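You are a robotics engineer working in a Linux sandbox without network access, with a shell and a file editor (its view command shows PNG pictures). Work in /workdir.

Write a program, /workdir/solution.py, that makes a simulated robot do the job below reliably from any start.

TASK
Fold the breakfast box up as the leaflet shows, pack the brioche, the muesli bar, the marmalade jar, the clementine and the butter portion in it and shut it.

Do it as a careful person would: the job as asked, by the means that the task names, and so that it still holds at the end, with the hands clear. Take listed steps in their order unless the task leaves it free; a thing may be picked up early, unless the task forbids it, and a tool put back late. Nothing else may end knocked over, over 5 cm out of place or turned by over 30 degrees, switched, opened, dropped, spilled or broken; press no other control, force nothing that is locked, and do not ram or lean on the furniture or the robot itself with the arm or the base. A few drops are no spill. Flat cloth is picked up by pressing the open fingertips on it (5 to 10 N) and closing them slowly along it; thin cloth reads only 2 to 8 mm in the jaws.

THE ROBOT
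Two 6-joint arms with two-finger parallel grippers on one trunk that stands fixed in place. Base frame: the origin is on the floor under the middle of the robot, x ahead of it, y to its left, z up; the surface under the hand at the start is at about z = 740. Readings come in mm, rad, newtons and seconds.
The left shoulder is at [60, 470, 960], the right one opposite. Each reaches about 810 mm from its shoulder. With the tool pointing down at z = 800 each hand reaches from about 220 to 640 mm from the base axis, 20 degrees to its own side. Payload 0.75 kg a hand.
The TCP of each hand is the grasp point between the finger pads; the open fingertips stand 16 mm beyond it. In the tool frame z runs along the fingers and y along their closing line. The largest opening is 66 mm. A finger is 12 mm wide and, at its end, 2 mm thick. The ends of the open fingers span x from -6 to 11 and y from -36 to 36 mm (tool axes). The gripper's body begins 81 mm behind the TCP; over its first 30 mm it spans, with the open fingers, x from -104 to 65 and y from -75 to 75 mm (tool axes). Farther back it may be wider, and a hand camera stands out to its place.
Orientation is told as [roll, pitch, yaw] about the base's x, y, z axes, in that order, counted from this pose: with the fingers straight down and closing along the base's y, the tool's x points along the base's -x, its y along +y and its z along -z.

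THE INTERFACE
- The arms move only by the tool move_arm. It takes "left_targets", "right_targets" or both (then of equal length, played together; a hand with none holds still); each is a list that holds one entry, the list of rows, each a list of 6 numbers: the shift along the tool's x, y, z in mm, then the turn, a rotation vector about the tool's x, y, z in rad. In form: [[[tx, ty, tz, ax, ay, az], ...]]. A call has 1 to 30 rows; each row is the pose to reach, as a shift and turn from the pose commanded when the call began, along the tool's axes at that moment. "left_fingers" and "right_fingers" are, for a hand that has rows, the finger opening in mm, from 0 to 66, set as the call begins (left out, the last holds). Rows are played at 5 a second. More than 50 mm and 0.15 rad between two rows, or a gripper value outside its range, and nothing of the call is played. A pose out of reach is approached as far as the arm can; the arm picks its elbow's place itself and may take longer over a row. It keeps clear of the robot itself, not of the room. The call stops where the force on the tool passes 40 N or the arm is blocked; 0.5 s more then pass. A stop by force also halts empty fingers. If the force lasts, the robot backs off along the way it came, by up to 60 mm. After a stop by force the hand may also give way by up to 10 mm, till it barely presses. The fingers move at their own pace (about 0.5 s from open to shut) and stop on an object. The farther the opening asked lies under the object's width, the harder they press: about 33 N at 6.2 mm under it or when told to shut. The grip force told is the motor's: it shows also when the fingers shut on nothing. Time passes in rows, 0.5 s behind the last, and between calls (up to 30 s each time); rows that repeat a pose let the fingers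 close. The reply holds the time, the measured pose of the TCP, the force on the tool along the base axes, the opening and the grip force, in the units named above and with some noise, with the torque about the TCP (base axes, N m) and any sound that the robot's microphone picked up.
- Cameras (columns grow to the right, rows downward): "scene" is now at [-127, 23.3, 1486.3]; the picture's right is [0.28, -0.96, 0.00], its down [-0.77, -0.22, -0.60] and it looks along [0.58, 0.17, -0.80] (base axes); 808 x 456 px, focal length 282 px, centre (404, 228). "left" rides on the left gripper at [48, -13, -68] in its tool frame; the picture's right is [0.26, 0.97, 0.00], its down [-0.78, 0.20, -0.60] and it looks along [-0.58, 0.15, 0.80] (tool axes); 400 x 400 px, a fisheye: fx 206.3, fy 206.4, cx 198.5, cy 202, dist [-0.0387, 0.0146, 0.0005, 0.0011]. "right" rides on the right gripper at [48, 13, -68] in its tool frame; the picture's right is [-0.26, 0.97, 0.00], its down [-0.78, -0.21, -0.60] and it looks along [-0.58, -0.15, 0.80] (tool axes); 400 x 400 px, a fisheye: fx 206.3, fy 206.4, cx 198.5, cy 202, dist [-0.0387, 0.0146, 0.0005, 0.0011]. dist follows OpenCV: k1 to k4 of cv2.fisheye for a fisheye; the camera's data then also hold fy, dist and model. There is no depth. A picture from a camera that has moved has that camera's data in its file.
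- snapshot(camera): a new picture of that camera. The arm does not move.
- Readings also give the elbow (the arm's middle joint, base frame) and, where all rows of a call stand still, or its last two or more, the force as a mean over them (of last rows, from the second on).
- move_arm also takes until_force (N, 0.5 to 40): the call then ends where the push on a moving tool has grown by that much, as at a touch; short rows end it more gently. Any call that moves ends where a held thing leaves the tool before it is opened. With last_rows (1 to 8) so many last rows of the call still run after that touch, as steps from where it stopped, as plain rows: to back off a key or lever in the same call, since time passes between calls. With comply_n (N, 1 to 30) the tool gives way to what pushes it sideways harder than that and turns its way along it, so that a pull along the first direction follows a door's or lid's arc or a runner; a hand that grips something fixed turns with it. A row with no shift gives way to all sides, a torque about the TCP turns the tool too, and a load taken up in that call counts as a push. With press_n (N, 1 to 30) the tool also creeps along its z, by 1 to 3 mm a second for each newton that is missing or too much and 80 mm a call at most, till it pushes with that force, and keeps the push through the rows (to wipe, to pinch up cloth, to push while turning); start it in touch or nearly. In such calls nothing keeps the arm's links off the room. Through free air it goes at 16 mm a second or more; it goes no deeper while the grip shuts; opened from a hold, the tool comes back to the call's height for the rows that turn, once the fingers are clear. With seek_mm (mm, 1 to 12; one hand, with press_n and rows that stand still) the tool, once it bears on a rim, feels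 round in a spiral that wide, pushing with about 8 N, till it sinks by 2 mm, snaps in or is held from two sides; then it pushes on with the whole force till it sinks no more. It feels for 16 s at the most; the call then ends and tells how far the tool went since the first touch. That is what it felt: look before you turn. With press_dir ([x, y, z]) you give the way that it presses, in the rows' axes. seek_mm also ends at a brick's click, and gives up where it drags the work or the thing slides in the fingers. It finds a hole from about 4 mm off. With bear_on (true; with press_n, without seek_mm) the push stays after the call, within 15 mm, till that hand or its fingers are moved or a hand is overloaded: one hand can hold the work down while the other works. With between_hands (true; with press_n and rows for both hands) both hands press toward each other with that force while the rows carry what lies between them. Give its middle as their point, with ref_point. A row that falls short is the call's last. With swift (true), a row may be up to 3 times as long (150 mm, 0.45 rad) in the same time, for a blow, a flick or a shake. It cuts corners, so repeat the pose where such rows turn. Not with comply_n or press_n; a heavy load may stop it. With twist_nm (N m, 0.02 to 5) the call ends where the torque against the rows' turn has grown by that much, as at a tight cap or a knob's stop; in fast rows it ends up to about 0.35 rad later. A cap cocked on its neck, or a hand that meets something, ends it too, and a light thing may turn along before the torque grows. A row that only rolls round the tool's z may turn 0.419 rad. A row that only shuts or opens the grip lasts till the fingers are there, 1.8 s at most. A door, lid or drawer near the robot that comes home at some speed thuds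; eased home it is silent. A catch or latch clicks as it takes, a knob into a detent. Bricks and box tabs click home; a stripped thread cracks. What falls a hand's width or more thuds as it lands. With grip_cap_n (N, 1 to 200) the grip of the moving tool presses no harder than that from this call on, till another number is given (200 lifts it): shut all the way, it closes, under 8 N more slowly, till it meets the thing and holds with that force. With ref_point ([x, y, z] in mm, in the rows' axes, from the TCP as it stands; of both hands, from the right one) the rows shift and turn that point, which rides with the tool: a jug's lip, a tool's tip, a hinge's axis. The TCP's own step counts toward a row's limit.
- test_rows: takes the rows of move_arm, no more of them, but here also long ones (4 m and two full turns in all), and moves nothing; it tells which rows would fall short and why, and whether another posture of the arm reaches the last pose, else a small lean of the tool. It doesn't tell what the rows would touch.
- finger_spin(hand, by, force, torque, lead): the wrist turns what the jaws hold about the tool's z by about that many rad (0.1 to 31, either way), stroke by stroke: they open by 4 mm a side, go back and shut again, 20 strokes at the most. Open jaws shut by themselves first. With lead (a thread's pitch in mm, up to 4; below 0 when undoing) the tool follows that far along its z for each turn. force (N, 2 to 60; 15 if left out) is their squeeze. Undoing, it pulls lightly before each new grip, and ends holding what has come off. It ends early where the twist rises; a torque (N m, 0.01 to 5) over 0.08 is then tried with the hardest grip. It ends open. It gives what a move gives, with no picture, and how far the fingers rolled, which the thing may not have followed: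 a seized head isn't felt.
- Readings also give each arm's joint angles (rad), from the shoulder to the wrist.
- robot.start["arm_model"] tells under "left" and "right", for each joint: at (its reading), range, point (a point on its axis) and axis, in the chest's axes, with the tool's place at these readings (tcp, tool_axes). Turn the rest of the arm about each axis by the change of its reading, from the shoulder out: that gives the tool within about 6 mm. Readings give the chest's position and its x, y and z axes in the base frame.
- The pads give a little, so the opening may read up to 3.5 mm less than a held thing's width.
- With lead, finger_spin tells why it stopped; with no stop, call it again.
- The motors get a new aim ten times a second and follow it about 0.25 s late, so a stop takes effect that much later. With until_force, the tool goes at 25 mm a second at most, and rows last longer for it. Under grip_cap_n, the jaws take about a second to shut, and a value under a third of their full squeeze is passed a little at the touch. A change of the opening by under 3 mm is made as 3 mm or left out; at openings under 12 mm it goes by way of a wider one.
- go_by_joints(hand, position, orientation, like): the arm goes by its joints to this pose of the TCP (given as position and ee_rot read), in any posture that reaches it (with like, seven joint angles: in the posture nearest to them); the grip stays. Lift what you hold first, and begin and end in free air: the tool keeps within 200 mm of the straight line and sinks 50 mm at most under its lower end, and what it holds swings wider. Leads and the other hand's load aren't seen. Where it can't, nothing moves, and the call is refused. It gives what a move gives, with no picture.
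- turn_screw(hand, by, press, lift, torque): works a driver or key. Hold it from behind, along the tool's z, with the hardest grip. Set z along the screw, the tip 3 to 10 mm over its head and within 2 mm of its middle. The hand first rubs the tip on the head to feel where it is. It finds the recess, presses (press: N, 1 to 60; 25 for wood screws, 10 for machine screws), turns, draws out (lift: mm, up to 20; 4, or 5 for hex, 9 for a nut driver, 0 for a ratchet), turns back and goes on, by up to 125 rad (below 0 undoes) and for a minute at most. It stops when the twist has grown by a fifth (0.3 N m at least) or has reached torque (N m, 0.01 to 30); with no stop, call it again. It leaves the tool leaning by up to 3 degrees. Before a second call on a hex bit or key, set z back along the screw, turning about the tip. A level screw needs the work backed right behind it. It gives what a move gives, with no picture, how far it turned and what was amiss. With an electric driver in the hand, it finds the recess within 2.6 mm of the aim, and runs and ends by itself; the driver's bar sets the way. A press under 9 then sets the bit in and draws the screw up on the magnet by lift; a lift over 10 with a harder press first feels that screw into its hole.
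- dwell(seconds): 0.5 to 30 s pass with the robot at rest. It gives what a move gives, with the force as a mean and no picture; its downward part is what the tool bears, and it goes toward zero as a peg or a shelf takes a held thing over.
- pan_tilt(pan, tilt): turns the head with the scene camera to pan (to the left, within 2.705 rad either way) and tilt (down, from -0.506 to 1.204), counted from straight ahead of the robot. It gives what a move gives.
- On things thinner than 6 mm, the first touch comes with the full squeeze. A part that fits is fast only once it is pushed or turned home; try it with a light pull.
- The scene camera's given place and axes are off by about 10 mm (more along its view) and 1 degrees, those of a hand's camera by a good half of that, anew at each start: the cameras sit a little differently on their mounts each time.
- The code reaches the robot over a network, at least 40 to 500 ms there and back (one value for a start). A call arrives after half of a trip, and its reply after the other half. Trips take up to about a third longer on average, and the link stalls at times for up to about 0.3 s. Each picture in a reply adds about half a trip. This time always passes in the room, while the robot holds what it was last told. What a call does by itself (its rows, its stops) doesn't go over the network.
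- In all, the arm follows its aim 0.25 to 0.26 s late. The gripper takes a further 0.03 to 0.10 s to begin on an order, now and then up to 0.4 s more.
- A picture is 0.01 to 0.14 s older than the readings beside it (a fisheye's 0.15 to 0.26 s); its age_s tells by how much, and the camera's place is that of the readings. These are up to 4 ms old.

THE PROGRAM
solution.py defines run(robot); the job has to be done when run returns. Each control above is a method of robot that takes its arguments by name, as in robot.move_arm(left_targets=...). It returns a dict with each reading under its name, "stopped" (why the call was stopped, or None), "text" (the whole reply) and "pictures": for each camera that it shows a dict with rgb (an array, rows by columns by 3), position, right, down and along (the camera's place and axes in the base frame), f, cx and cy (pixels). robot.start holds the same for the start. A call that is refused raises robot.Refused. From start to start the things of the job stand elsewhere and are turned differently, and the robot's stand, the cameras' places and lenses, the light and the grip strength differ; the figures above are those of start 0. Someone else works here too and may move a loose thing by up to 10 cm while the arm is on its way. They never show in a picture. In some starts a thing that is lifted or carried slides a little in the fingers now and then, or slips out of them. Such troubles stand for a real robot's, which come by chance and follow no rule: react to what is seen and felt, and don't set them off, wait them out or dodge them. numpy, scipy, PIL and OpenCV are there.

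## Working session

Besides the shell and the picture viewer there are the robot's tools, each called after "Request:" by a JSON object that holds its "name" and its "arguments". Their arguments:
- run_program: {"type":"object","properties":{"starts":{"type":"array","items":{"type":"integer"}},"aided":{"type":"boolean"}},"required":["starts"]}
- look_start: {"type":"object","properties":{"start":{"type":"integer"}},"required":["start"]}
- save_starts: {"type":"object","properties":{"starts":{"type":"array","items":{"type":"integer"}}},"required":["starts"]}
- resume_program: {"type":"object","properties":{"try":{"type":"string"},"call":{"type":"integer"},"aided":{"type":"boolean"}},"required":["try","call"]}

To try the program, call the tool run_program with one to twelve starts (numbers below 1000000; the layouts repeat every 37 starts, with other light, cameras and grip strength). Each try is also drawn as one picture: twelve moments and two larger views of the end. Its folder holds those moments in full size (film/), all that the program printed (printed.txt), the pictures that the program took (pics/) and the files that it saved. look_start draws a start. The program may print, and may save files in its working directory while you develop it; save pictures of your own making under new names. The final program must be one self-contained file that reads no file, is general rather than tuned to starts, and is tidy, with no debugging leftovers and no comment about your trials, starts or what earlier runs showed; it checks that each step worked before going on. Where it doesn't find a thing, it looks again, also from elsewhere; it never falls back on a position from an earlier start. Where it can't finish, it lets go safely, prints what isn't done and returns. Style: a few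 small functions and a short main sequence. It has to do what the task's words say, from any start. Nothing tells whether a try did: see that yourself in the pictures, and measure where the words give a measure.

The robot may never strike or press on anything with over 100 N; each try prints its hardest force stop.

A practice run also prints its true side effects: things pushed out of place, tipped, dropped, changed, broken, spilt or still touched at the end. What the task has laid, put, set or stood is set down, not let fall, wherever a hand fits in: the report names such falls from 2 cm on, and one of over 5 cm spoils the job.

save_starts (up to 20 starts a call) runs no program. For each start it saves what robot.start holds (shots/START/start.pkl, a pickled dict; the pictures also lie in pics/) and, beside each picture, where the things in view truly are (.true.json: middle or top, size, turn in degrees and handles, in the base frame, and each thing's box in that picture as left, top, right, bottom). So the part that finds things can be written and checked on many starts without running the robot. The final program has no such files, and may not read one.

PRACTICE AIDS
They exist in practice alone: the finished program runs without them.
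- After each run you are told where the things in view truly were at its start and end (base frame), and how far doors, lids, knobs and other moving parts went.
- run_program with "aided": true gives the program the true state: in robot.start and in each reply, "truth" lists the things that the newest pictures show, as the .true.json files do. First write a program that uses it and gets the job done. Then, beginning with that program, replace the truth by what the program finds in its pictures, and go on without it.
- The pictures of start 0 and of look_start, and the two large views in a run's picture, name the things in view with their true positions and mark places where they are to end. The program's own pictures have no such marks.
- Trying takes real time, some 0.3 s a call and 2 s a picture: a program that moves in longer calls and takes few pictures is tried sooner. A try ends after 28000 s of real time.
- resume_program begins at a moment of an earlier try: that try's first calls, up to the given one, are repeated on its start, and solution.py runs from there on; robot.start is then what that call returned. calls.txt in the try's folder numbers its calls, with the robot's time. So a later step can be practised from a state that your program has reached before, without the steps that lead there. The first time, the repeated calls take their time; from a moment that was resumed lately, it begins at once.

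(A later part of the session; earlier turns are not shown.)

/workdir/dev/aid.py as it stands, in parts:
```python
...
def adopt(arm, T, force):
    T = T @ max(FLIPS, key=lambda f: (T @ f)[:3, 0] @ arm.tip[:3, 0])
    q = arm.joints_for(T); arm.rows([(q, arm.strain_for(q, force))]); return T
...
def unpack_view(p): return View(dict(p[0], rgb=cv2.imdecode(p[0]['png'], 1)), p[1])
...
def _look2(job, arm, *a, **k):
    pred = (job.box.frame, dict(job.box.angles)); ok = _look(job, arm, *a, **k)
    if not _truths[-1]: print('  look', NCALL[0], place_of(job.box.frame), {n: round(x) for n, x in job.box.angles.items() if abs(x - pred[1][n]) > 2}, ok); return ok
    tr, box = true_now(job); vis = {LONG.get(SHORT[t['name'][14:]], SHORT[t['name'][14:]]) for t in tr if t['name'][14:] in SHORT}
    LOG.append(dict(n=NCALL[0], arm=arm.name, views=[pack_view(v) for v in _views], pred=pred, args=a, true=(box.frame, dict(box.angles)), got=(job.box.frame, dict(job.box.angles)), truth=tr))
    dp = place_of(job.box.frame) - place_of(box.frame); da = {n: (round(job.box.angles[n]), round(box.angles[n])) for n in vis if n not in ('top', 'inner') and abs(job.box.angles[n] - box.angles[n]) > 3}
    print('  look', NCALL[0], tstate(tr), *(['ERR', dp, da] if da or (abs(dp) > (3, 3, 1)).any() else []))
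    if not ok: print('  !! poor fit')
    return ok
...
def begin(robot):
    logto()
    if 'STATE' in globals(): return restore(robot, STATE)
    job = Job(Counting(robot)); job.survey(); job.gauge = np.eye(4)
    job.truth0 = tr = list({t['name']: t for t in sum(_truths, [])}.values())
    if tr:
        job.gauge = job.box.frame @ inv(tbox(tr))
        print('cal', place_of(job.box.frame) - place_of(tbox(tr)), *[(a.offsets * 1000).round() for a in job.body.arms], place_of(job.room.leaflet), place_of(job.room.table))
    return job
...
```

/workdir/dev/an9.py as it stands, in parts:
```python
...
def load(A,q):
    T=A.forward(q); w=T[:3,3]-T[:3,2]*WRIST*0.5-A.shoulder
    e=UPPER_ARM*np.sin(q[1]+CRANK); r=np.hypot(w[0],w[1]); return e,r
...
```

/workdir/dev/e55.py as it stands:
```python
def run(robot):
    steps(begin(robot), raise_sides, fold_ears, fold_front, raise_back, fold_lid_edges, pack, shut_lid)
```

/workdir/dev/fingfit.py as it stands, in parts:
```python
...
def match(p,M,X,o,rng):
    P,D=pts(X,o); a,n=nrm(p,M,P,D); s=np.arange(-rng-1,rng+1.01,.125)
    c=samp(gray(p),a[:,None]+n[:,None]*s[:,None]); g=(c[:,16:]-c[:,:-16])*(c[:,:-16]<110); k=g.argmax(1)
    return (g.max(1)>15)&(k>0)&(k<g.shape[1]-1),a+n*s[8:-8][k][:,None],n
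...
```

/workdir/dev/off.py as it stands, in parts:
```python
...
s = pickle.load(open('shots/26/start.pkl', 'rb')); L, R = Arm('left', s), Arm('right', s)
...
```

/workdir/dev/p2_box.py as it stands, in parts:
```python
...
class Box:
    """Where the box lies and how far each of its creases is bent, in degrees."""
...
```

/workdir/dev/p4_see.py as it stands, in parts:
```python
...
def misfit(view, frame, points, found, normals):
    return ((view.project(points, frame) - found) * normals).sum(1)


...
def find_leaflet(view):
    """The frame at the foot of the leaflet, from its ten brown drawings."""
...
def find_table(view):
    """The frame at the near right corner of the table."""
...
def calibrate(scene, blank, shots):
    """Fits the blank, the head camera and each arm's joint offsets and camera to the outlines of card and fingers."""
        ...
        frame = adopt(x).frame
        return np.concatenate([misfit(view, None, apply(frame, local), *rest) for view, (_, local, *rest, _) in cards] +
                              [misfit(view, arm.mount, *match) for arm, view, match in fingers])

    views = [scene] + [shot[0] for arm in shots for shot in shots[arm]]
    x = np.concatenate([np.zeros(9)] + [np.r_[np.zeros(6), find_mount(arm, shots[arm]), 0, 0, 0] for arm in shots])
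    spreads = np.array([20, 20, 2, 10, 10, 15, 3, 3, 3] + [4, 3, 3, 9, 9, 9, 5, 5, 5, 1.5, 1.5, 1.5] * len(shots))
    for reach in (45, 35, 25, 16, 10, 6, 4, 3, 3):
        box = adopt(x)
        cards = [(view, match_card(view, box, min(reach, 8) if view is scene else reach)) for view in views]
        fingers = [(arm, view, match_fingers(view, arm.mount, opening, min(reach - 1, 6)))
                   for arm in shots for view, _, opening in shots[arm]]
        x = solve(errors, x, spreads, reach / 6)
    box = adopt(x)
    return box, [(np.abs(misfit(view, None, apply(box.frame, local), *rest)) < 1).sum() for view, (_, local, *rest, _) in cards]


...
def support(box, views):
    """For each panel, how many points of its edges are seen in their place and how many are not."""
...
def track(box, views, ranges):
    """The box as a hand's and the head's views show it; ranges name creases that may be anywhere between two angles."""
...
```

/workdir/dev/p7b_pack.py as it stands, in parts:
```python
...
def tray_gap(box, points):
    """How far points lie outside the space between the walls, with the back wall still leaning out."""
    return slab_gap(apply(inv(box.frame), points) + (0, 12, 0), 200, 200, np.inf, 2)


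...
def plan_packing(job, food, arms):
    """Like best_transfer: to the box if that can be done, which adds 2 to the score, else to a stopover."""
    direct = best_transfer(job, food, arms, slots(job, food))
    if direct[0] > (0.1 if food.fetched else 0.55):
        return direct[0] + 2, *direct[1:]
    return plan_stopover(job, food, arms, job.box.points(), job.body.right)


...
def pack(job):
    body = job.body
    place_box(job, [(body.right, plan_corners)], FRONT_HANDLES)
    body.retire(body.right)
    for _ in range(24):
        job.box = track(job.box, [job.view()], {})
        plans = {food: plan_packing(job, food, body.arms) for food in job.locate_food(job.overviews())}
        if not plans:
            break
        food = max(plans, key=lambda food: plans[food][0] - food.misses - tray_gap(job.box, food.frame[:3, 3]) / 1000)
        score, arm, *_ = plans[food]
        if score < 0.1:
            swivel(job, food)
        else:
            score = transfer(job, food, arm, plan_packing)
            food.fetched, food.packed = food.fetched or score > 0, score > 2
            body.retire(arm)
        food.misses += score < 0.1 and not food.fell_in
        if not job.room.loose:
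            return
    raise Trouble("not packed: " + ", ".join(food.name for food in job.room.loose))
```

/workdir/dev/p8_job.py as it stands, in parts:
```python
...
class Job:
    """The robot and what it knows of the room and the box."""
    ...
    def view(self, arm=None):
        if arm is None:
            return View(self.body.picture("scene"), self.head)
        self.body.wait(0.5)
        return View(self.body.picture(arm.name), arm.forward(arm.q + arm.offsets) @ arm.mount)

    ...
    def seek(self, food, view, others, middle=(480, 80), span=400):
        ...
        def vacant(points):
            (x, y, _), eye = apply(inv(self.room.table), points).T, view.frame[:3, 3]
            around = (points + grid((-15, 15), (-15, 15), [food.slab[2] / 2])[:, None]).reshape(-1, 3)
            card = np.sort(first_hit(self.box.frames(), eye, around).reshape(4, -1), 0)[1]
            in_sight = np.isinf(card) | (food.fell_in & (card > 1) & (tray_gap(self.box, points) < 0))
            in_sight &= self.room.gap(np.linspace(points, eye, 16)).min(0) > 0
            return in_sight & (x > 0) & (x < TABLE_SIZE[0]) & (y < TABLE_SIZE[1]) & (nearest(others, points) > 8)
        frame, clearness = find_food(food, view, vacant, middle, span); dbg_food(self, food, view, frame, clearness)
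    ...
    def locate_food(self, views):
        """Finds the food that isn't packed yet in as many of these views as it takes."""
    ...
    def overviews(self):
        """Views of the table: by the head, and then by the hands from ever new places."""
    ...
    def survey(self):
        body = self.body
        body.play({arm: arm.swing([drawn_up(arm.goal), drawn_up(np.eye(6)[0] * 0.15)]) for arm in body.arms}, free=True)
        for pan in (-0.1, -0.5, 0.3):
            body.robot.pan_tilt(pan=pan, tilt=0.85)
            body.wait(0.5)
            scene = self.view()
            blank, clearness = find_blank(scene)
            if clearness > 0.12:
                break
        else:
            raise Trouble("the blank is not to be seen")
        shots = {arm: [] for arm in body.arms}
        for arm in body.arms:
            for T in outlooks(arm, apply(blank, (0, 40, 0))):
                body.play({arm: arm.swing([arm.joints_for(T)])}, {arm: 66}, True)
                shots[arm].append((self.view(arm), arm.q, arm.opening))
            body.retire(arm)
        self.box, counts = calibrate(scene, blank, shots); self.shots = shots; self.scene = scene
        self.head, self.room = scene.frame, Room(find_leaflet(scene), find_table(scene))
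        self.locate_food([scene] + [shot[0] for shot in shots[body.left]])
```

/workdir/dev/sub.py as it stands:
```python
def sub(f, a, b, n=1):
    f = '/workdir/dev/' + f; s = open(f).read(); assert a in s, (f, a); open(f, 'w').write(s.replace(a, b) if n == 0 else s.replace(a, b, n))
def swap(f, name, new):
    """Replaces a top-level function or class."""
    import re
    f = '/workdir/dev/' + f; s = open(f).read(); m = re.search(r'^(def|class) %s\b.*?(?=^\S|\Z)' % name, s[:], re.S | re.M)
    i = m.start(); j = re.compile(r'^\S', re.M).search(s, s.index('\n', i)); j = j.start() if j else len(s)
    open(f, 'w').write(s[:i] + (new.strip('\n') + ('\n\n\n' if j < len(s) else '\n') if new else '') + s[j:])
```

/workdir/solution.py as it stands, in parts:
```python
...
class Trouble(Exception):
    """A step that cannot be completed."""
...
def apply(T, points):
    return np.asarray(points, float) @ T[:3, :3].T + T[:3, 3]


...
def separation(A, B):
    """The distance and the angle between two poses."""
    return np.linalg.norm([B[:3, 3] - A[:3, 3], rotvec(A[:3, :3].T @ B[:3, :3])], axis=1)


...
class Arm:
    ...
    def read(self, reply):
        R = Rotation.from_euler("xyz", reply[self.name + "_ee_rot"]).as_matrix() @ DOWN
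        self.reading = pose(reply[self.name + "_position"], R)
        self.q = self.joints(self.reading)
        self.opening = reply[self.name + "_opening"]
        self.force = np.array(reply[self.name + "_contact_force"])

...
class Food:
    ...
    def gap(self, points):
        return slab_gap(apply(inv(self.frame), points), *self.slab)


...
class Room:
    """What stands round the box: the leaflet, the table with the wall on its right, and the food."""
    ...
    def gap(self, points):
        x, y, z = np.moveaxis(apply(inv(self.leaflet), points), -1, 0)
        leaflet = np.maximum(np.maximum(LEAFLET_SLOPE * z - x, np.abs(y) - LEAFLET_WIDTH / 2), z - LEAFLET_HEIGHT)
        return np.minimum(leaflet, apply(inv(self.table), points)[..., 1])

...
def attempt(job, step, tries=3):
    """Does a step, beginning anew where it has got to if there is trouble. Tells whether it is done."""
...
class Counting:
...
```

```bash
cd /workdir; cat > /tmp/t.py <<'E'
import glob
for f in sorted(glob.glob('runs/11[149]_*/log.pkl')):
    d = pickle.load(open(f, 'rb')); box = Box(*d['marks']['raise_sides']['box'])
    r = [support(box, [unpack_view(v)]) for v in d['survey']]
    print(f[5:-8], '%.2f' % (r[0][1].sum() / r[0][0].sum()), 'hand max %.2f' % max(m.sum() / s.sum() for s, m in r[1:]), 'min seen %d' % min(s.sum() for s, m in r), end=' | ')
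E
python dev/off.py /tmp/t.py
```

```text
111_start10 0.50 hand max 0.12 min seen 86 | 111_start12 0.00 hand max 0.06 min seen 109 | 111_start13 0.00 hand max 0.06 min seen 107 | 111_start14 0.08 hand max 0.29 min seen 94 | 111_start15 0.16 hand max 0.09 min seen 106 | 111_start16 0.02 hand max 0.22 min seen 125 | 111_start17 0.16 hand max 0.64 min seen 106 | 111_start2 0.32 hand max 0.28 min seen 118 | 111_start3 0.00 hand max 0.12 min seen 97 | 111_start9 0.19 hand max 0.13 min seen 102 | 114_start18 0.00 hand max 0.16 min seen 105 | 114_start19 0.00 hand max 0.20 min seen 118 | 114_start20 0.03 hand max 0.17 min seen 94 | 114_start21 0.00 hand max 0.01 min seen 130 | 114_start22 0.00 hand max 0.26 min seen 91 | 114_start23 0.01 hand max 0.03 min seen 115 | 114_start24 0.10 hand max 0.35 min seen 110 | 114_start25 0.07 hand max 0.12 min seen 134 | 114_start26 0.16 hand max 0.40 min seen 116 | 114_start9 0.19 hand max 0.13 min seen 101 | 119_start18 0.00 hand max 0.17 min seen 104 | 119_start27 0.07 hand max 0.34 min seen 113 | 119_start28 0.16 hand max 0.37 min seen 104 | 119_start29 0.00 hand max 0.14 min seen 126 | 119_start30 0.06 hand max 0.08 min seen 98 | 119_start31 0.00 hand max 0.04 min seen 119 | 119_start32 0.12 hand max 0.43 min seen 125 | 119_start33 0.11 hand max 0.08 min seen 115 | 119_start34 0.07 hand max 0.17 min seen 128 | 119_start35 0.00 hand max 0.31 min seen 100 | 119_start36 0.00 hand max 0.04 min seen 101 | 119_start7 0.11 hand max 0.30 min seen 94 | 
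```

```bash
cd /workdir; cat > /tmp/ed.py <<'E'
import sys; sys.path.insert(0,'/workdir/dev')
from sub import *
sub('p4_see.py','''    box = adopt(x)
    return box, [(np.abs(misfit(view, None, apply(box.frame, local), *rest)) < 1).sum() for view, (_, local, *rest, _) in cards]''','''    return adopt(x)''')
sub('p8_job.py','''        self.box, counts = calibrate(scene, blank, shots); self.shots = shots; self.scene = scene
        self.head, self.room = scene.frame, Room(find_leaflet(scene), find_table(scene))
        self.locate_food([scene] + [shot[0] for shot in shots[body.left]])''','''        self.box = calibrate(scene, blank, shots); keep(self, shots, scene)
        self.head, self.room = scene.frame, Room(find_leaflet(scene), find_table(scene))
        views = [scene] + [shot[0] for arm in shots for shot in shots[arm]]
        moved = separation(track(self.box, [self.view()], {}).frame, self.box.frame)[0] > 10
        if moved or min(support(self.box, [view])[0].sum() for view in views) < 40:
            raise Trouble("the pictures don't agree on where the blank lies")
        self.locate_food(views)''')
sub('p8_job.py','''            in_sight = np.isinf(card) | (food.fell_in & (card > 1) & (tray_gap(self.box, points) < 0))
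            in_sight &= self.room.gap(np.linspace(points, eye, 16)).min(0) > 0
''','''            in_sight = np.isinf(card) & (self.room.gap(np.linspace(points, eye, 16)).min(0) > 0)
''')
sub('p7b_pack.py','''        plans = {food: plan_packing(job, food, body.arms) for food in job.locate_food(job.overviews())}
        if not plans:
            break
''','''        plans = {food: plan_packing(job, food, body.arms) for food in job.locate_food(job.overviews())}
        for food in job.room.loose:
            food.packed = food.fell_in and food not in plans
        if not plans:
            break
''')
sub('p7b_pack.py','''        food.misses += score < 0.1 and not food.fell_in
        if not job.room.loose:
            return
    raise Trouble("not packed: " + ", ".join(food.name for food in job.room.loose))''','''        food.misses += score < 0.1
    if job.room.loose:
        raise Trouble("not packed: " + ", ".join(food.name for food in job.room.loose))''')
open('/workdir/dev/aid.py','a').write('def keep(job, shots, scene): job.shots, job.scene = shots, scene\n')
sub('aid.py','job = Job(Counting(robot)); job.survey();','job = Job(Counting(robot)); assert attempt(job, Job.survey);')
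sub('aid.py',"if n not in ('top', 'inner') and abs(job.box.angles[n] - box.angles[n]) > 3}","if n not in ('top', 'inner') and abs(job.box.angles[n] - box.angles[n]) > 7}")
sub('aid.py',"(abs(dp) > (3, 3, 1))","(abs(dp) > (5, 5, 1.5))")
E
python /tmp/ed.py
cat > final <<'E'
#!/usr/bin/env python
import re
parts = 'p1_arm p2_box p2b_food p3_room p4_see p5_fold p6_front p7_lid p7b_pack p8_job p9_run'.split()
s = ''.join(open(f'/workdir/dev/{p}.py').read() for p in parts); out = []
D = r'(rp|st|fp|mark|dbg_food|keep)\('
for line in s.split('\n'):
    if re.match(r'\s*' + D, line): continue
    out.append(re.sub(r'; (%s|print\().*$' % D, '', line))
open('/workdir/solution.py', 'w').write(open('/workdir/dev/p0_head.py').read() + '\n'.join(out))
E
chmod +x final; cat > dev/p0_head.py <<'E'
"""Folds the breakfast box as its leaflet shows, packs the five foods in it and shuts the lid.

Card springs back, so each crease is bent well past its place and held there a while. The box is kept as a model of
hinged panels that is fitted to the pictures before each grip; the first pictures also calibrate arms and cameras.
Before each fold the box is moved to where the arms have room for it, and food in its way is set aside.
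"""
E
./final; grep -n ';' solution.py | grep -v '"""' | head; python -c "import ast;ast.parse(open('/workdir/solution.py').read())"; wc solution.py; ./mk dev/e55.py
```

```text
4:hinged panels that is fitted to the pictures before each grip; the first pictures also calibrate arms and cameras.
1704:            print("Not done:", "; ".join(what for what, _ in STEPS[done:]))
 1706 10394 80049 solution.py
```

Request:
{"name": "run_program", "arguments": {"starts": [37,38,41,42,43,45,48,50,51,53,55,61], "aided": true}}

```text
start 37: the program ran to its end; ended at 1687 s after 689 calls; force stops 0; side effects: none; picture: runs/122_start37/film.png
truly, at the start (base frame, mm): breakfast box middle [353.0, -138.0, 741.0], turned 149.0 degrees; brioche middle [341.0, 111.0, 757.0], turned -94.0 degrees; breakfast box inside top [353.0, -139.0, 743.0], turned 149.0 degrees; muesli bar middle [425.0, 137.0, 749.0], turned -75.0 degrees; marmalade jar middle [556.0, 177.0, 760.0], turned 20.0 degrees; clementine middle [549.0, 100.0, 759.0], turned 31.0 degrees; butter portion middle [258.0, 223.0, 748.0], turned -97.0 degrees; breakfast box front wall middle [417.0, -30.0, 741.0], turned to -0.0 degrees (shut 90.0, open 0.0); breakfast box right front ear middle [303.0, 34.0, 741.0], turned to -0.0 degrees (shut 90.0, open 0.0); breakfast box right side middle [241.0, -72.0, 741.0], turned to 0.0 degrees (shut 90.0, open 0.0); breakfast box wall top middle [434.0, -2.0, 741.0], turned to -0.0 degrees (shut 90.0, open 0.0); breakfast box inner wall middle [450.0, 26.0, 741.0], turned to -0.0 degrees (shut 90.0, open 0.0); breakfast box left front ear middle [528.0, -99.0, 741.0], turned to -0.0 degrees (shut 90.0, open 0.0); breakfast box left side middle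 [466.0, -204.0, 741.0], turned to 0.0 degrees (shut 90.0, open 0.0); breakfast box back wall middle [290.0, -246.0, 741.0], turned to -0.0 degrees (shut 90.0, open 0.0); breakfast box right back ear middle [179.0, -177.0, 741.0], turned to 0.0 degrees (shut 90.0, open 0.0)
truly, at the end (base frame, mm): breakfast box inside top [423.0, -185.0, 743.0], turned -180.0 degrees; breakfast box back wall middle [423.0, -281.0, 771.0], turned to 87.8 degrees (shut 90.0, open 0.0); breakfast box left back ear middle [496.0, -276.0, 771.0], turned to 89.5 degrees (shut 90.0, open 0.0); breakfast box right back ear middle [351.0, -277.0, 771.0], turned to 89.5 degrees (shut 90.0, open 0.0); name card middle [387.0, 575.0, 766.0], turned -91.0 degrees; breakfast box lid middle [423.0, -190.0, 799.0], turned to 92.6 degrees (shut 90.0, open 0.0); name card middle [339.0, 576.0, 766.0], turned -91.0 degrees; card holder middle [363.0, 576.0, 748.0], turned -91.0 degrees; hopper lid middle [503.0, 591.0, 756.0], turned -91.0 degrees; breakfast box left lid wing middle [521.0, -186.0, 776.0], turned to 88.5 degrees (shut 90.0, open 0.0); breakfast box right lid wing middle [326.0, -187.0, 776.0], turned to 89.0 degrees (shut 90.0, open 0.0); breakfast box left side middle [525.0, -183.0, 771.0], turned to 89.7 degrees (shut 90.0, open 0.0); breakfast box right side middle [321.0, -183.0, 771.0], turned to 89.7 degrees (shut 90.0, open 0.0); leaflet middle [696.0, -224.0, 873.0], turned -90.0 degrees; breakfast box wall top middle [423.0, -89.0, 800.0], turned to 81.5 degrees (shut 90.0, open 0.0); cereal hopper middle [520.0, 723.0, 789.0], turned -91.0 degrees
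truly, parts that move: breakfast box front wall turns from 90 (shut) to 0 (open) degrees: -0 at the start, -1.6 to 91.3 on the way, 89.6 at the end; breakfast box right front ear turns from 90 (shut) to 0 (open) degrees: -0 at the start, -25.2 to 149.8 on the way, 89.6 at the end; breakfast box right side turns from 90 (shut) to 0 (open) degrees: 0 at the start, 0 to 146.5 on the way, 89.7 at the end; breakfast box wall top turns from 90 (shut) to 0 (open) degrees: -0 at the start, -0.1 to 94 on the way, 81.5 at the end; breakfast box inner wall turns from 90 (shut) to 0 (open) degrees: -0 at the start, -0 to 119.7 on the way, 97.7 at the end; breakfast box left front ear turns from 90 (shut) to 0 (open) degrees: -0 at the start, -23.1 to 147.5 on the way, 90 at the end; breakfast box left side turns from 90 (shut) to 0 (open) degrees: 0 at the start, -0.1 to 146.2 on the way, 89.7 at the end; breakfast box back wall turns from 90 (shut) to 0 (open) degrees: -0 at the start, -1.7 to 88.2 on the way, 87.8 at the end

start 38: the program ran to its end; ended at 1755 s after 625 calls; force stops 0; side effects: none; picture: runs/122_start38/film.png
truly, at the start (base frame, mm): breakfast box middle [452.0, -145.0, 741.0], turned 169.0 degrees; brioche middle [305.0, 126.0, 757.0], turned -62.0 degrees; breakfast box inside top [451.0, -147.0, 743.0], turned 169.0 degrees; muesli bar middle [440.0, 257.0, 749.0], turned -86.0 degrees; marmalade jar middle [509.0, 284.0, 760.0], turned 15.0 degrees; clementine middle [574.0, 181.0, 759.0], turned 60.0 degrees; butter portion middle [498.0, 153.0, 748.0], turned 16.0 degrees; breakfast box right front ear middle [347.0, 0.0, 741.0], turned to -0.0 degrees (shut 90.0, open 0.0); breakfast box right side middle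 [323.0, -120.0, 741.0], turned to 0.0 degrees (shut 90.0, open 0.0); breakfast box right back ear middle [300.0, -240.0, 741.0], turned to 0.0 degrees (shut 90.0, open 0.0); breakfast box front wall middle [476.0, -22.0, 741.0], turned to -0.0 degrees (shut 90.0, open 0.0); breakfast box wall top middle [482.0, 10.0, 741.0], turned to -0.0 degrees (shut 90.0, open 0.0); breakfast box inner wall middle [488.0, 41.0, 741.0], turned to -0.0 degrees (shut 90.0, open 0.0); breakfast box back wall middle [427.0, -269.0, 741.0], turned to -0.0 degrees (shut 90.0, open 0.0); name card middle [364.0, 627.0, 766.0], turned -84.0 degrees; breakfast box right lid wing middle [285.0, -367.0, 741.0], turned to 0.0 degrees (shut 90.0, open 0.0)
truly, at the end (base frame, mm): breakfast box inside top [431.0, -169.0, 743.0], turned -174.0 degrees; breakfast box back wall middle [441.0, -264.0, 771.0], turned to 87.9 degrees (shut 90.0, open 0.0); breakfast box right back ear middle [369.0, -267.0, 770.0], turned to 89.5 degrees (shut 90.0, open 0.0); breakfast box left back ear middle [512.0, -252.0, 771.0], turned to 89.5 degrees (shut 90.0, open 0.0); breakfast box lid middle [432.0, -174.0, 797.0], turned to 93.7 degrees (shut 90.0, open 0.0); name card middle [364.0, 627.0, 766.0], turned -84.0 degrees; name card middle [316.0, 621.0, 766.0], turned -84.0 degrees; breakfast box right lid wing middle [334.0, -181.0, 774.0], turned to 88.4 degrees (shut 90.0, open 0.0); breakfast box right side middle [330.0, -178.0, 771.0], turned to 90.5 degrees (shut 90.0, open 0.0); card holder middle [340.0, 624.0, 748.0], turned -84.0 degrees; breakfast box left lid wing middle [528.0, -161.0, 774.0], turned to 88.3 degrees (shut 90.0, open 0.0); breakfast box left side middle [532.0, -156.0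, 771.0], turned to 89.6 degrees (shut 90.0, open 0.0); hopper lid middle [477.0, 656.0, 756.0], turned -84.0 degrees; breakfast box wall top middle [421.0, -74.0, 800.0], turned to 82.2 degrees (shut 90.0, open 0.0)
truly, parts that move: breakfast box right front ear turns from 90 (shut) to 0 (open) degrees: -0 at the start, -23 to 149.7 on the way, 89.6 at the end; breakfast box right side turns from 90 (shut) to 0 (open) degrees: 0 at the start, -0.2 to 145.7 on the way, 90.5 at the end; breakfast box right back ear turns from 90 (shut) to 0 (open) degrees: 0 at the start, -22.1 to 149.5 on the way, 89.5 at the end; breakfast box front wall turns from 90 (shut) to 0 (open) degrees: -0 at the start, -1.4 to 91.2 on the way, 89.6 at the end; breakfast box wall top turns from 90 (shut) to 0 (open) degrees: -0 at the start, -0.1 to 93.6 on the way, 82.2 at the end; breakfast box inner wall turns from 90 (shut) to 0 (open) degrees: -0 at the start, -0 to 118.6 on the way, 97.1 at the end; breakfast box back wall turns from 90 (shut) to 0 (open) degrees: -0 at the start, -0.7 to 87.9 on the way, 87.9 at the end; breakfast box right lid wing turns from 90 (shut) to 0 (open) degrees: 0 at the start, 0 to 148.4 on the way, 88.4 at the end

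start 41: the program ran to its end; ended at 1883 s after 760 calls; force stops 0; side effects: none; picture: runs/122_start41/film.png
truly, at the start (base frame, mm): breakfast box middle [487.0, -150.0, 741.0], turned -169.0 degrees; brioche middle [332.0, 200.0, 757.0], turned 72.0 degrees; breakfast box inside top [487.0, -152.0, 743.0], turned -169.0 degrees; muesli bar middle [428.0, 296.0, 749.0], turned -106.0 degrees; marmalade jar middle [603.0, 285.0, 760.0], turned 122.0 degrees; clementine middle [690.0, 212.0, 759.0], turned 112.0 degrees; butter portion middle [554.0, 146.0, 748.0], turned -4.0 degrees; breakfast box right front ear middle [335.0, -55.0, 741.0], turned to -0.0 degrees (shut 90.0, open 0.0); breakfast box right side middle [359.0, -175.0, 741.0], turned to 0.0 degrees (shut 90.0, open 0.0); breakfast box front wall middle [463.0, -27.0, 741.0], turned to -0.0 degrees (shut 90.0, open 0.0); breakfast box wall top middle [456.0, 5.0, 741.0], turned to -0.0 degrees (shut 90.0, open 0.0); breakfast box inner wall middle [450.0, 36.0, 741.0], turned to -0.0 degrees (shut 90.0, open 0.0); breakfast box right back ear middle [382.0, -295.0, 741.0], turned to 0.0 degrees (shut 90.0, open 0.0); name card middle [426.0, 632.0, 766.0], turned -89.0 degrees; name card middle [378.0, 631.0, 766.0], turned -89.0 degrees; card holder middle [402.0, 631.0, 748.0], turned -89.0 degrees
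truly, at the end (base frame, mm): breakfast box inside top [426.0, -173.0, 743.0], turned -180.0 degrees; breakfast box back wall middle [426.0, -269.0, 771.0], turned to 87.8 degrees (shut 90.0, open 0.0); breakfast box right back ear middle [354.0, -265.0, 771.0], turned to 89.5 degrees (shut 90.0, open 0.0); breakfast box left back ear middle [499.0, -264.0, 771.0], turned to 89.5 degrees (shut 90.0, open 0.0); breakfast box lid middle [426.0, -178.0, 798.0], turned to 92.8 degrees (shut 90.0, open 0.0); name card middle [426.0, 632.0, 766.0], turned -89.0 degrees; name card middle [378.0, 631.0, 766.0], turned -89.0 degrees; card holder middle [402.0, 631.0, 748.0], turned -89.0 degrees; breakfast box right lid wing middle [329.0, -175.0, 775.0], turned to 88.9 degrees (shut 90.0, open 0.0); breakfast box left lid wing middle [524.0, -174.0, 775.0], turned to 88.2 degrees (shut 90.0, open 0.0); breakfast box right side middle [324.0, -172.0, 771.0], turned to 89.6 degrees (shut 90.0, open 0.0); breakfast box left side middle [528.0, -170.0, 771.0], turned to 89.6 degrees (shut 90.0, open 0.0); hopper lid middle [541.0, 651.0, 756.0], turned -89.0 degrees; breakfast box wall top middle [425.0, -77.0, 800.0], turned to 77.2 degrees (shut 90.0, open 0.0)
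truly, parts that move: breakfast box right front ear turns from 90 (shut) to 0 (open) degrees: -0 at the start, -27.9 to 150 on the way, 89.6 at the end; breakfast box right side turns from 90 (shut) to 0 (open) degrees: 0 at the start, -0.1 to 147.4 on the way, 89.6 at the end; breakfast box front wall turns from 90 (shut) to 0 (open) degrees: -0 at the start, -2.5 to 91.3 on the way, 89.7 at the end; breakfast box wall top turns from 90 (shut) to 0 (open) degrees: -0 at the start, -1 to 92 on the way, 77.2 at the end; breakfast box inner wall turns from 90 (shut) to 0 (open) degrees: -0 at the start, -0.8 to 118.8 on the way, 101.9 at the end; breakfast box right back ear turns from 90 (shut) to 0 (open) degrees: 0 at the start, -26.9 to 149.2 on the way, 89.5 at the end; breakfast box right lid wing turns from 90 (shut) to 0 (open) degrees: 0 at the start, 0 to 150.2 on the way, 88.9 at the end; breakfast box lid turns from 90 (shut) to 0 (open) degrees: 0 at the start, -10.4 to 93 on the way, 92.8 at the end

start 42: the program ran to its end; ended at 1650 s after 673 calls; force stops 0; side effects: none; picture: runs/122_start42/film.png
truly, at the start (base frame, mm): breakfast box middle [334.0, -258.0, 741.0], turned -179.0 degrees; brioche middle [384.0, 14.0, 757.0], turned -96.0 degrees; breakfast box inside top [334.0, -259.0, 743.0], turned -179.0 degrees; muesli bar middle [463.0, 160.0, 749.0], turned 40.0 degrees; marmalade jar middle [603.0, -69.0, 760.0], turned -152.0 degrees; clementine middle [302.0, 114.0, 759.0], turned -75.0 degrees; butter portion middle [510.0, -24.0, 748.0], turned -29.0 degrees; breakfast box back wall middle [336.0, -383.0, 741.0], turned to -0.0 degrees (shut 90.0, open 0.0); breakfast box left side middle [465.0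, -255.0, 741.0], turned to 0.0 degrees (shut 90.0, open 0.0); breakfast box inner wall middle [331.0, -68.0, 741.0], turned to -0.0 degrees (shut 90.0, open 0.0); breakfast box left back ear middle [467.0, -378.0, 741.0], turned to 0.0 degrees (shut 90.0, open 0.0); breakfast box wall top middle [331.0, -100.0, 741.0], turned to -0.0 degrees (shut 90.0, open 0.0); breakfast box front wall middle [332.0, -132.0, 741.0], turned to -0.0 degrees (shut 90.0, open 0.0); breakfast box right side middle [203.0, -260.0, 741.0], turned to -0.0 degrees (shut 90.0, open 0.0); breakfast box left front ear middle [462.0, -133.0, 741.0], turned to -0.0 degrees (shut 90.0, open 0.0); breakfast box right back ear middle [206.0, -383.0, 741.0], turned to 0.0 degrees (shut 90.0, open 0.0)
truly, at the end (base frame, mm): breakfast box inside top [426.0, -186.0, 743.0], turned 179.0 degrees; name card middle [449.0, 477.0, 766.0], turned -93.0 degrees; name card middle [401.0, 479.0, 766.0], turned -93.0 degrees; breakfast box back wall middle [425.0, -282.0, 771.0], turned to 87.8 degrees (shut 90.0, open 0.0); card holder middle [425.0, 478.0, 748.0], turned -93.0 degrees; breakfast box right back ear middle [353.0, -277.0, 771.0], turned to 89.5 degrees (shut 90.0, open 0.0); breakfast box left back ear middle [497.0, -279.0, 771.0], turned to 89.5 degrees (shut 90.0, open 0.0); breakfast box lid middle [426.0, -192.0, 799.0], turned to 92.6 degrees (shut 90.0, open 0.0); hopper lid middle [565.0, 487.0, 756.0], turned -93.0 degrees; cereal chute middle [479.0, 645.0, 782.0], turned -93.0 degrees; cereal hopper middle [588.0, 619.0, 789.0], turned -93.0 degrees; breakfast box right lid wing middle [329.0, -187.0, 776.0], turned to 89.0 degrees (shut 90.0, open 0.0); breakfast box left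 lid wing middle [524.0, -189.0, 776.0], turned to 88.3 degrees (shut 90.0, open 0.0); leaflet middle [720.0, -346.0, 873.0], turned -93.0 degrees; paddle wheel middle [379.0, 651.0, 760.0], turned -93.0 degrees; breakfast box right side middle [324.0, -184.0, 771.0], turned to 89.7 degrees (shut 90.0, open 0.0)
truly, parts that move: breakfast box back wall turns from 90 (shut) to 0 (open) degrees: -0 at the start, -1.1 to 87.9 on the way, 87.8 at the end; breakfast box left side turns from 90 (shut) to 0 (open) degrees: 0 at the start, -0.7 to 146.9 on the way, 89.6 at the end; breakfast box inner wall turns from 90 (shut) to 0 (open) degrees: -0 at the start, -0.3 to 115.1 on the way, 97 at the end; breakfast box left back ear turns from 90 (shut) to 0 (open) degrees: 0 at the start, -26.4 to 149.1 on the way, 89.5 at the end; breakfast box wall top turns from 90 (shut) to 0 (open) degrees: -0 at the start, -0.4 to 93.9 on the way, 82.2 at the end; breakfast box front wall turns from 90 (shut) to 0 (open) degrees: -0 at the start, -1.9 to 90.8 on the way, 89.6 at the end; breakfast box right side turns from 90 (shut) to 0 (open) degrees: -0 at the start, -0 to 146.3 on the way, 89.7 at the end; breakfast box left front ear turns from 90 (shut) to 0 (open) degrees: -0 at the start, -25 to 147.4 on the way, 89.6 at the end

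start 43: the program ran to its end; ended at 1847 s after 743 calls; force stops 2, the hardest at 42 N; side effects: none; picture: runs/122_start43/film.png
truly, at the start (base frame, mm): breakfast box middle [347.0, -245.0, 741.0], turned 138.0 degrees; brioche middle [345.0, 165.0, 757.0], turned -169.0 degrees; breakfast box inside top [345.0, -246.0, 743.0], turned 138.0 degrees; muesli bar middle [577.0, 59.0, 749.0], turned -81.0 degrees; marmalade jar middle [452.0, 134.0, 760.0], turned 44.0 degrees; clementine middle [310.0, 18.0, 759.0], turned 129.0 degrees; butter portion middle [452.0, 12.0, 748.0], turned 73.0 degrees; breakfast box front wall middle [431.0, -152.0, 741.0], turned to -0.0 degrees (shut 90.0, open 0.0); breakfast box wall top middle [453.0, -128.0, 741.0], turned to -0.0 degrees (shut 90.0, open 0.0); breakfast box right side middle [250.0, -157.0, 741.0], turned to 0.0 degrees (shut 90.0, open 0.0); breakfast box right front ear middle [332.0, -66.0, 741.0], turned to -0.0 degrees (shut 90.0, open 0.0); breakfast box inner wall middle [474.0, -104.0, 741.0], turned to -0.0 degrees (shut 90.0, open 0.0); breakfast box left side middle [443.0, -333.0, 741.0], turned to 0.0 degrees (shut 90.0, open 0.0); breakfast box left front ear middle [526.0, -242.0, 741.0], turned to -0.0 degrees (shut 90.0, open 0.0); breakfast box back wall middle [262.0, -338.0, 741.0], turned to -0.0 degrees (shut 90.0, open 0.0); breakfast box right back ear middle [168.0, -248.0, 741.0], turned to 0.0 degrees (shut 90.0, open 0.0)
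truly, at the end (base frame, mm): breakfast box inside top [379.0, -160.0, 743.0], turned 180.0 degrees; name card middle [388.0, 512.0, 766.0], turned -95.0 degrees; name card middle [340.0, 516.0, 766.0], turned -95.0 degrees; breakfast box left back ear middle [451.0, -252.0, 771.0], turned to 89.5 degrees (shut 90.0, open 0.0); card holder middle [364.0, 514.0, 748.0], turned -95.0 degrees; leaflet middle [673.0, -370.0, 873.0], turned -86.0 degrees; breakfast box back wall middle [378.0, -256.0, 771.0], turned to 88.6 degrees (shut 90.0, open 0.0); hopper lid middle [505.0, 519.0, 756.0], turned -95.0 degrees; breakfast box right back ear middle [306.0, -251.0, 771.0], turned to 89.5 degrees (shut 90.0, open 0.0); breakfast box lid middle [379.0, -165.0, 796.0], turned to 93.3 degrees (shut 90.0, open 0.0); cereal hopper middle [531.0, 650.0, 789.0], turned -95.0 degrees; cereal chute middle [423.0, 680.0, 782.0], turned -95.0 degrees; breakfast box left lid wing middle [476.0, -163.0, 773.0], turned to 89.7 degrees (shut 90.0, open 0.0); breakfast box left side middle [481.0, -159.0, 771.0], turned to 89.6 degrees (shut 90.0, open 0.0); breakfast box right lid wing middle [282.0, -161.0, 773.0], turned to 89.7 degrees (shut 90.0, open 0.0); paddle wheel middle [324.0, 688.0, 760.0], turned -95.0 degrees
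truly, parts that move: breakfast box front wall turns from 90 (shut) to 0 (open) degrees: -0 at the start, -2.9 to 91.3 on the way, 89.6 at the end; breakfast box wall top turns from 90 (shut) to 0 (open) degrees: -0 at the start, -1.5 to 92.1 on the way, 80.2 at the end; breakfast box right side turns from 90 (shut) to 0 (open) degrees: 0 at the start, 0 to 146.2 on the way, 89.6 at the end; breakfast box right front ear turns from 90 (shut) to 0 (open) degrees: -0 at the start, -24.6 to 149.7 on the way, 89.6 at the end; breakfast box inner wall turns from 90 (shut) to 0 (open) degrees: -0 at the start, -1.2 to 119 on the way, 99 at the end; breakfast box left side turns from 90 (shut) to 0 (open) degrees: 0 at the start, -0.1 to 146.8 on the way, 89.6 at the end; breakfast box left front ear turns from 90 (shut) to 0 (open) degrees: -0 at the start, -24.9 to 149.7 on the way, 89.6 at the end; breakfast box back wall turns from 90 (shut) to 0 (open) degrees: -0 at the start, -1.1 to 88.6 on the way, 88.6 at the end

start 45: the program ran to its end; ended at 1731 s after 714 calls; force stops 1, the hardest at 40 N; side effects: none; picture: runs/122_start45/film.png
truly, at the start (base frame, mm): breakfast box middle [417.0, -275.0, 741.0], turned 173.0 degrees; brioche middle [323.0, 23.0, 757.0], turned -36.0 degrees; breakfast box inside top [417.0, -277.0, 743.0], turned 173.0 degrees; muesli bar middle [467.0, 167.0, 749.0], turned -62.0 degrees; marmalade jar middle [573.0, 77.0, 760.0], turned -77.0 degrees; clementine middle [511.0, -9.0, 759.0], turned 92.0 degrees; butter portion middle [294.0, 124.0, 748.0], turned 136.0 degrees; breakfast box right front ear middle [301.0, -138.0, 741.0], turned to -0.0 degrees (shut 90.0, open 0.0); breakfast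 box front wall middle [431.0, -150.0, 741.0], turned to -0.0 degrees (shut 90.0, open 0.0); breakfast box wall top middle [435.0, -118.0, 741.0], turned to -0.0 degrees (shut 90.0, open 0.0); breakfast box right side middle [287.0, -260.0, 741.0], turned to 0.0 degrees (shut 90.0, open 0.0); breakfast box inner wall middle [439.0, -86.0, 741.0], turned to -0.0 degrees (shut 90.0, open 0.0); breakfast box left front ear middle [560.0, -168.0, 741.0], turned to -0.0 degrees (shut 90.0, open 0.0); breakfast box right back ear middle [273.0, -382.0, 741.0], turned to 0.0 degrees (shut 90.0, open 0.0); breakfast box back wall middle [402.0, -400.0, 741.0], turned to -0.0 degrees (shut 90.0, open 0.0); breakfast box left side middle [547.0, -290.0, 741.0], turned to 0.0 degrees (shut 90.0, open 0.0)
truly, at the end (base frame, mm): breakfast box inside top [446.0, -171.0, 743.0], turned -172.0 degrees; name card middle [457.0, 488.0, 766.0], turned -95.0 degrees; name card middle [409.0, 492.0, 766.0], turned -95.0 degrees; breakfast box right back ear middle [387.0, -272.0, 771.0], turned to 89.5 degrees (shut 90.0, open 0.0); card holder middle [433.0, 490.0, 748.0], turned -95.0 degrees; breakfast box back wall middle [459.0, -266.0, 771.0], turned to 87.9 degrees (shut 90.0, open 0.0); breakfast box left back ear middle [530.0, -252.0, 771.0], turned to 89.5 degrees (shut 90.0, open 0.0); breakfast box lid middle [447.0, -177.0, 797.0], turned to 93.5 degrees (shut 90.0, open 0.0); hopper lid middle [574.0, 494.0, 756.0], turned -95.0 degrees; breakfast box right lid wing middle [350.0, -187.0, 774.0], turned to 89.9 degrees (shut 90.0, open 0.0); cereal chute middle [493.0, 655.0, 782.0], turned -95.0 degrees; breakfast box right side middle [345.0, -183.0, 771.0], turned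 to 89.6 degrees (shut 90.0, open 0.0); cereal hopper middle [601.0, 625.0, 789.0], turned -95.0 degrees; paddle wheel middle [394.0, 664.0, 760.0], turned -95.0 degrees; breakfast box left lid wing middle [543.0, -160.0, 774.0], turned to 88.2 degrees (shut 90.0, open 0.0); breakfast box left side middle [547.0, -156.0, 771.0], turned to 89.6 degrees (shut 90.0, open 0.0)
truly, parts that move: breakfast box right front ear turns from 90 (shut) to 0 (open) degrees: -0 at the start, -23.8 to 150.3 on the way, 89.6 at the end; breakfast box front wall turns from 90 (shut) to 0 (open) degrees: -0 at the start, -2 to 91.4 on the way, 89.6 at the end; breakfast box wall top turns from 90 (shut) to 0 (open) degrees: -0 at the start, -0.1 to 91.9 on the way, 79.2 at the end; breakfast box right side turns from 90 (shut) to 0 (open) degrees: 0 at the start, -0.1 to 145.9 on the way, 89.6 at the end; breakfast box inner wall turns from 90 (shut) to 0 (open) degrees: -0 at the start, -0 to 123.4 on the way, 99.9 at the end; breakfast box left front ear turns from 90 (shut) to 0 (open) degrees: -0 at the start, -23.6 to 148.2 on the way, 89.6 at the end; breakfast box right back ear turns from 90 (shut) to 0 (open) degrees: 0 at the start, -22.5 to 150.1 on the way, 89.5 at the end; breakfast box back wall turns from 90 (shut) to 0 (open) degrees: -0 at the start, -0.6 to 88.5 on the way, 87.9 at the end

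start 48: the program ran to its end; ended at 1574 s after 666 calls; force stops 1, the hardest at 40 N; side effects: none; picture: runs/122_start48/film.png
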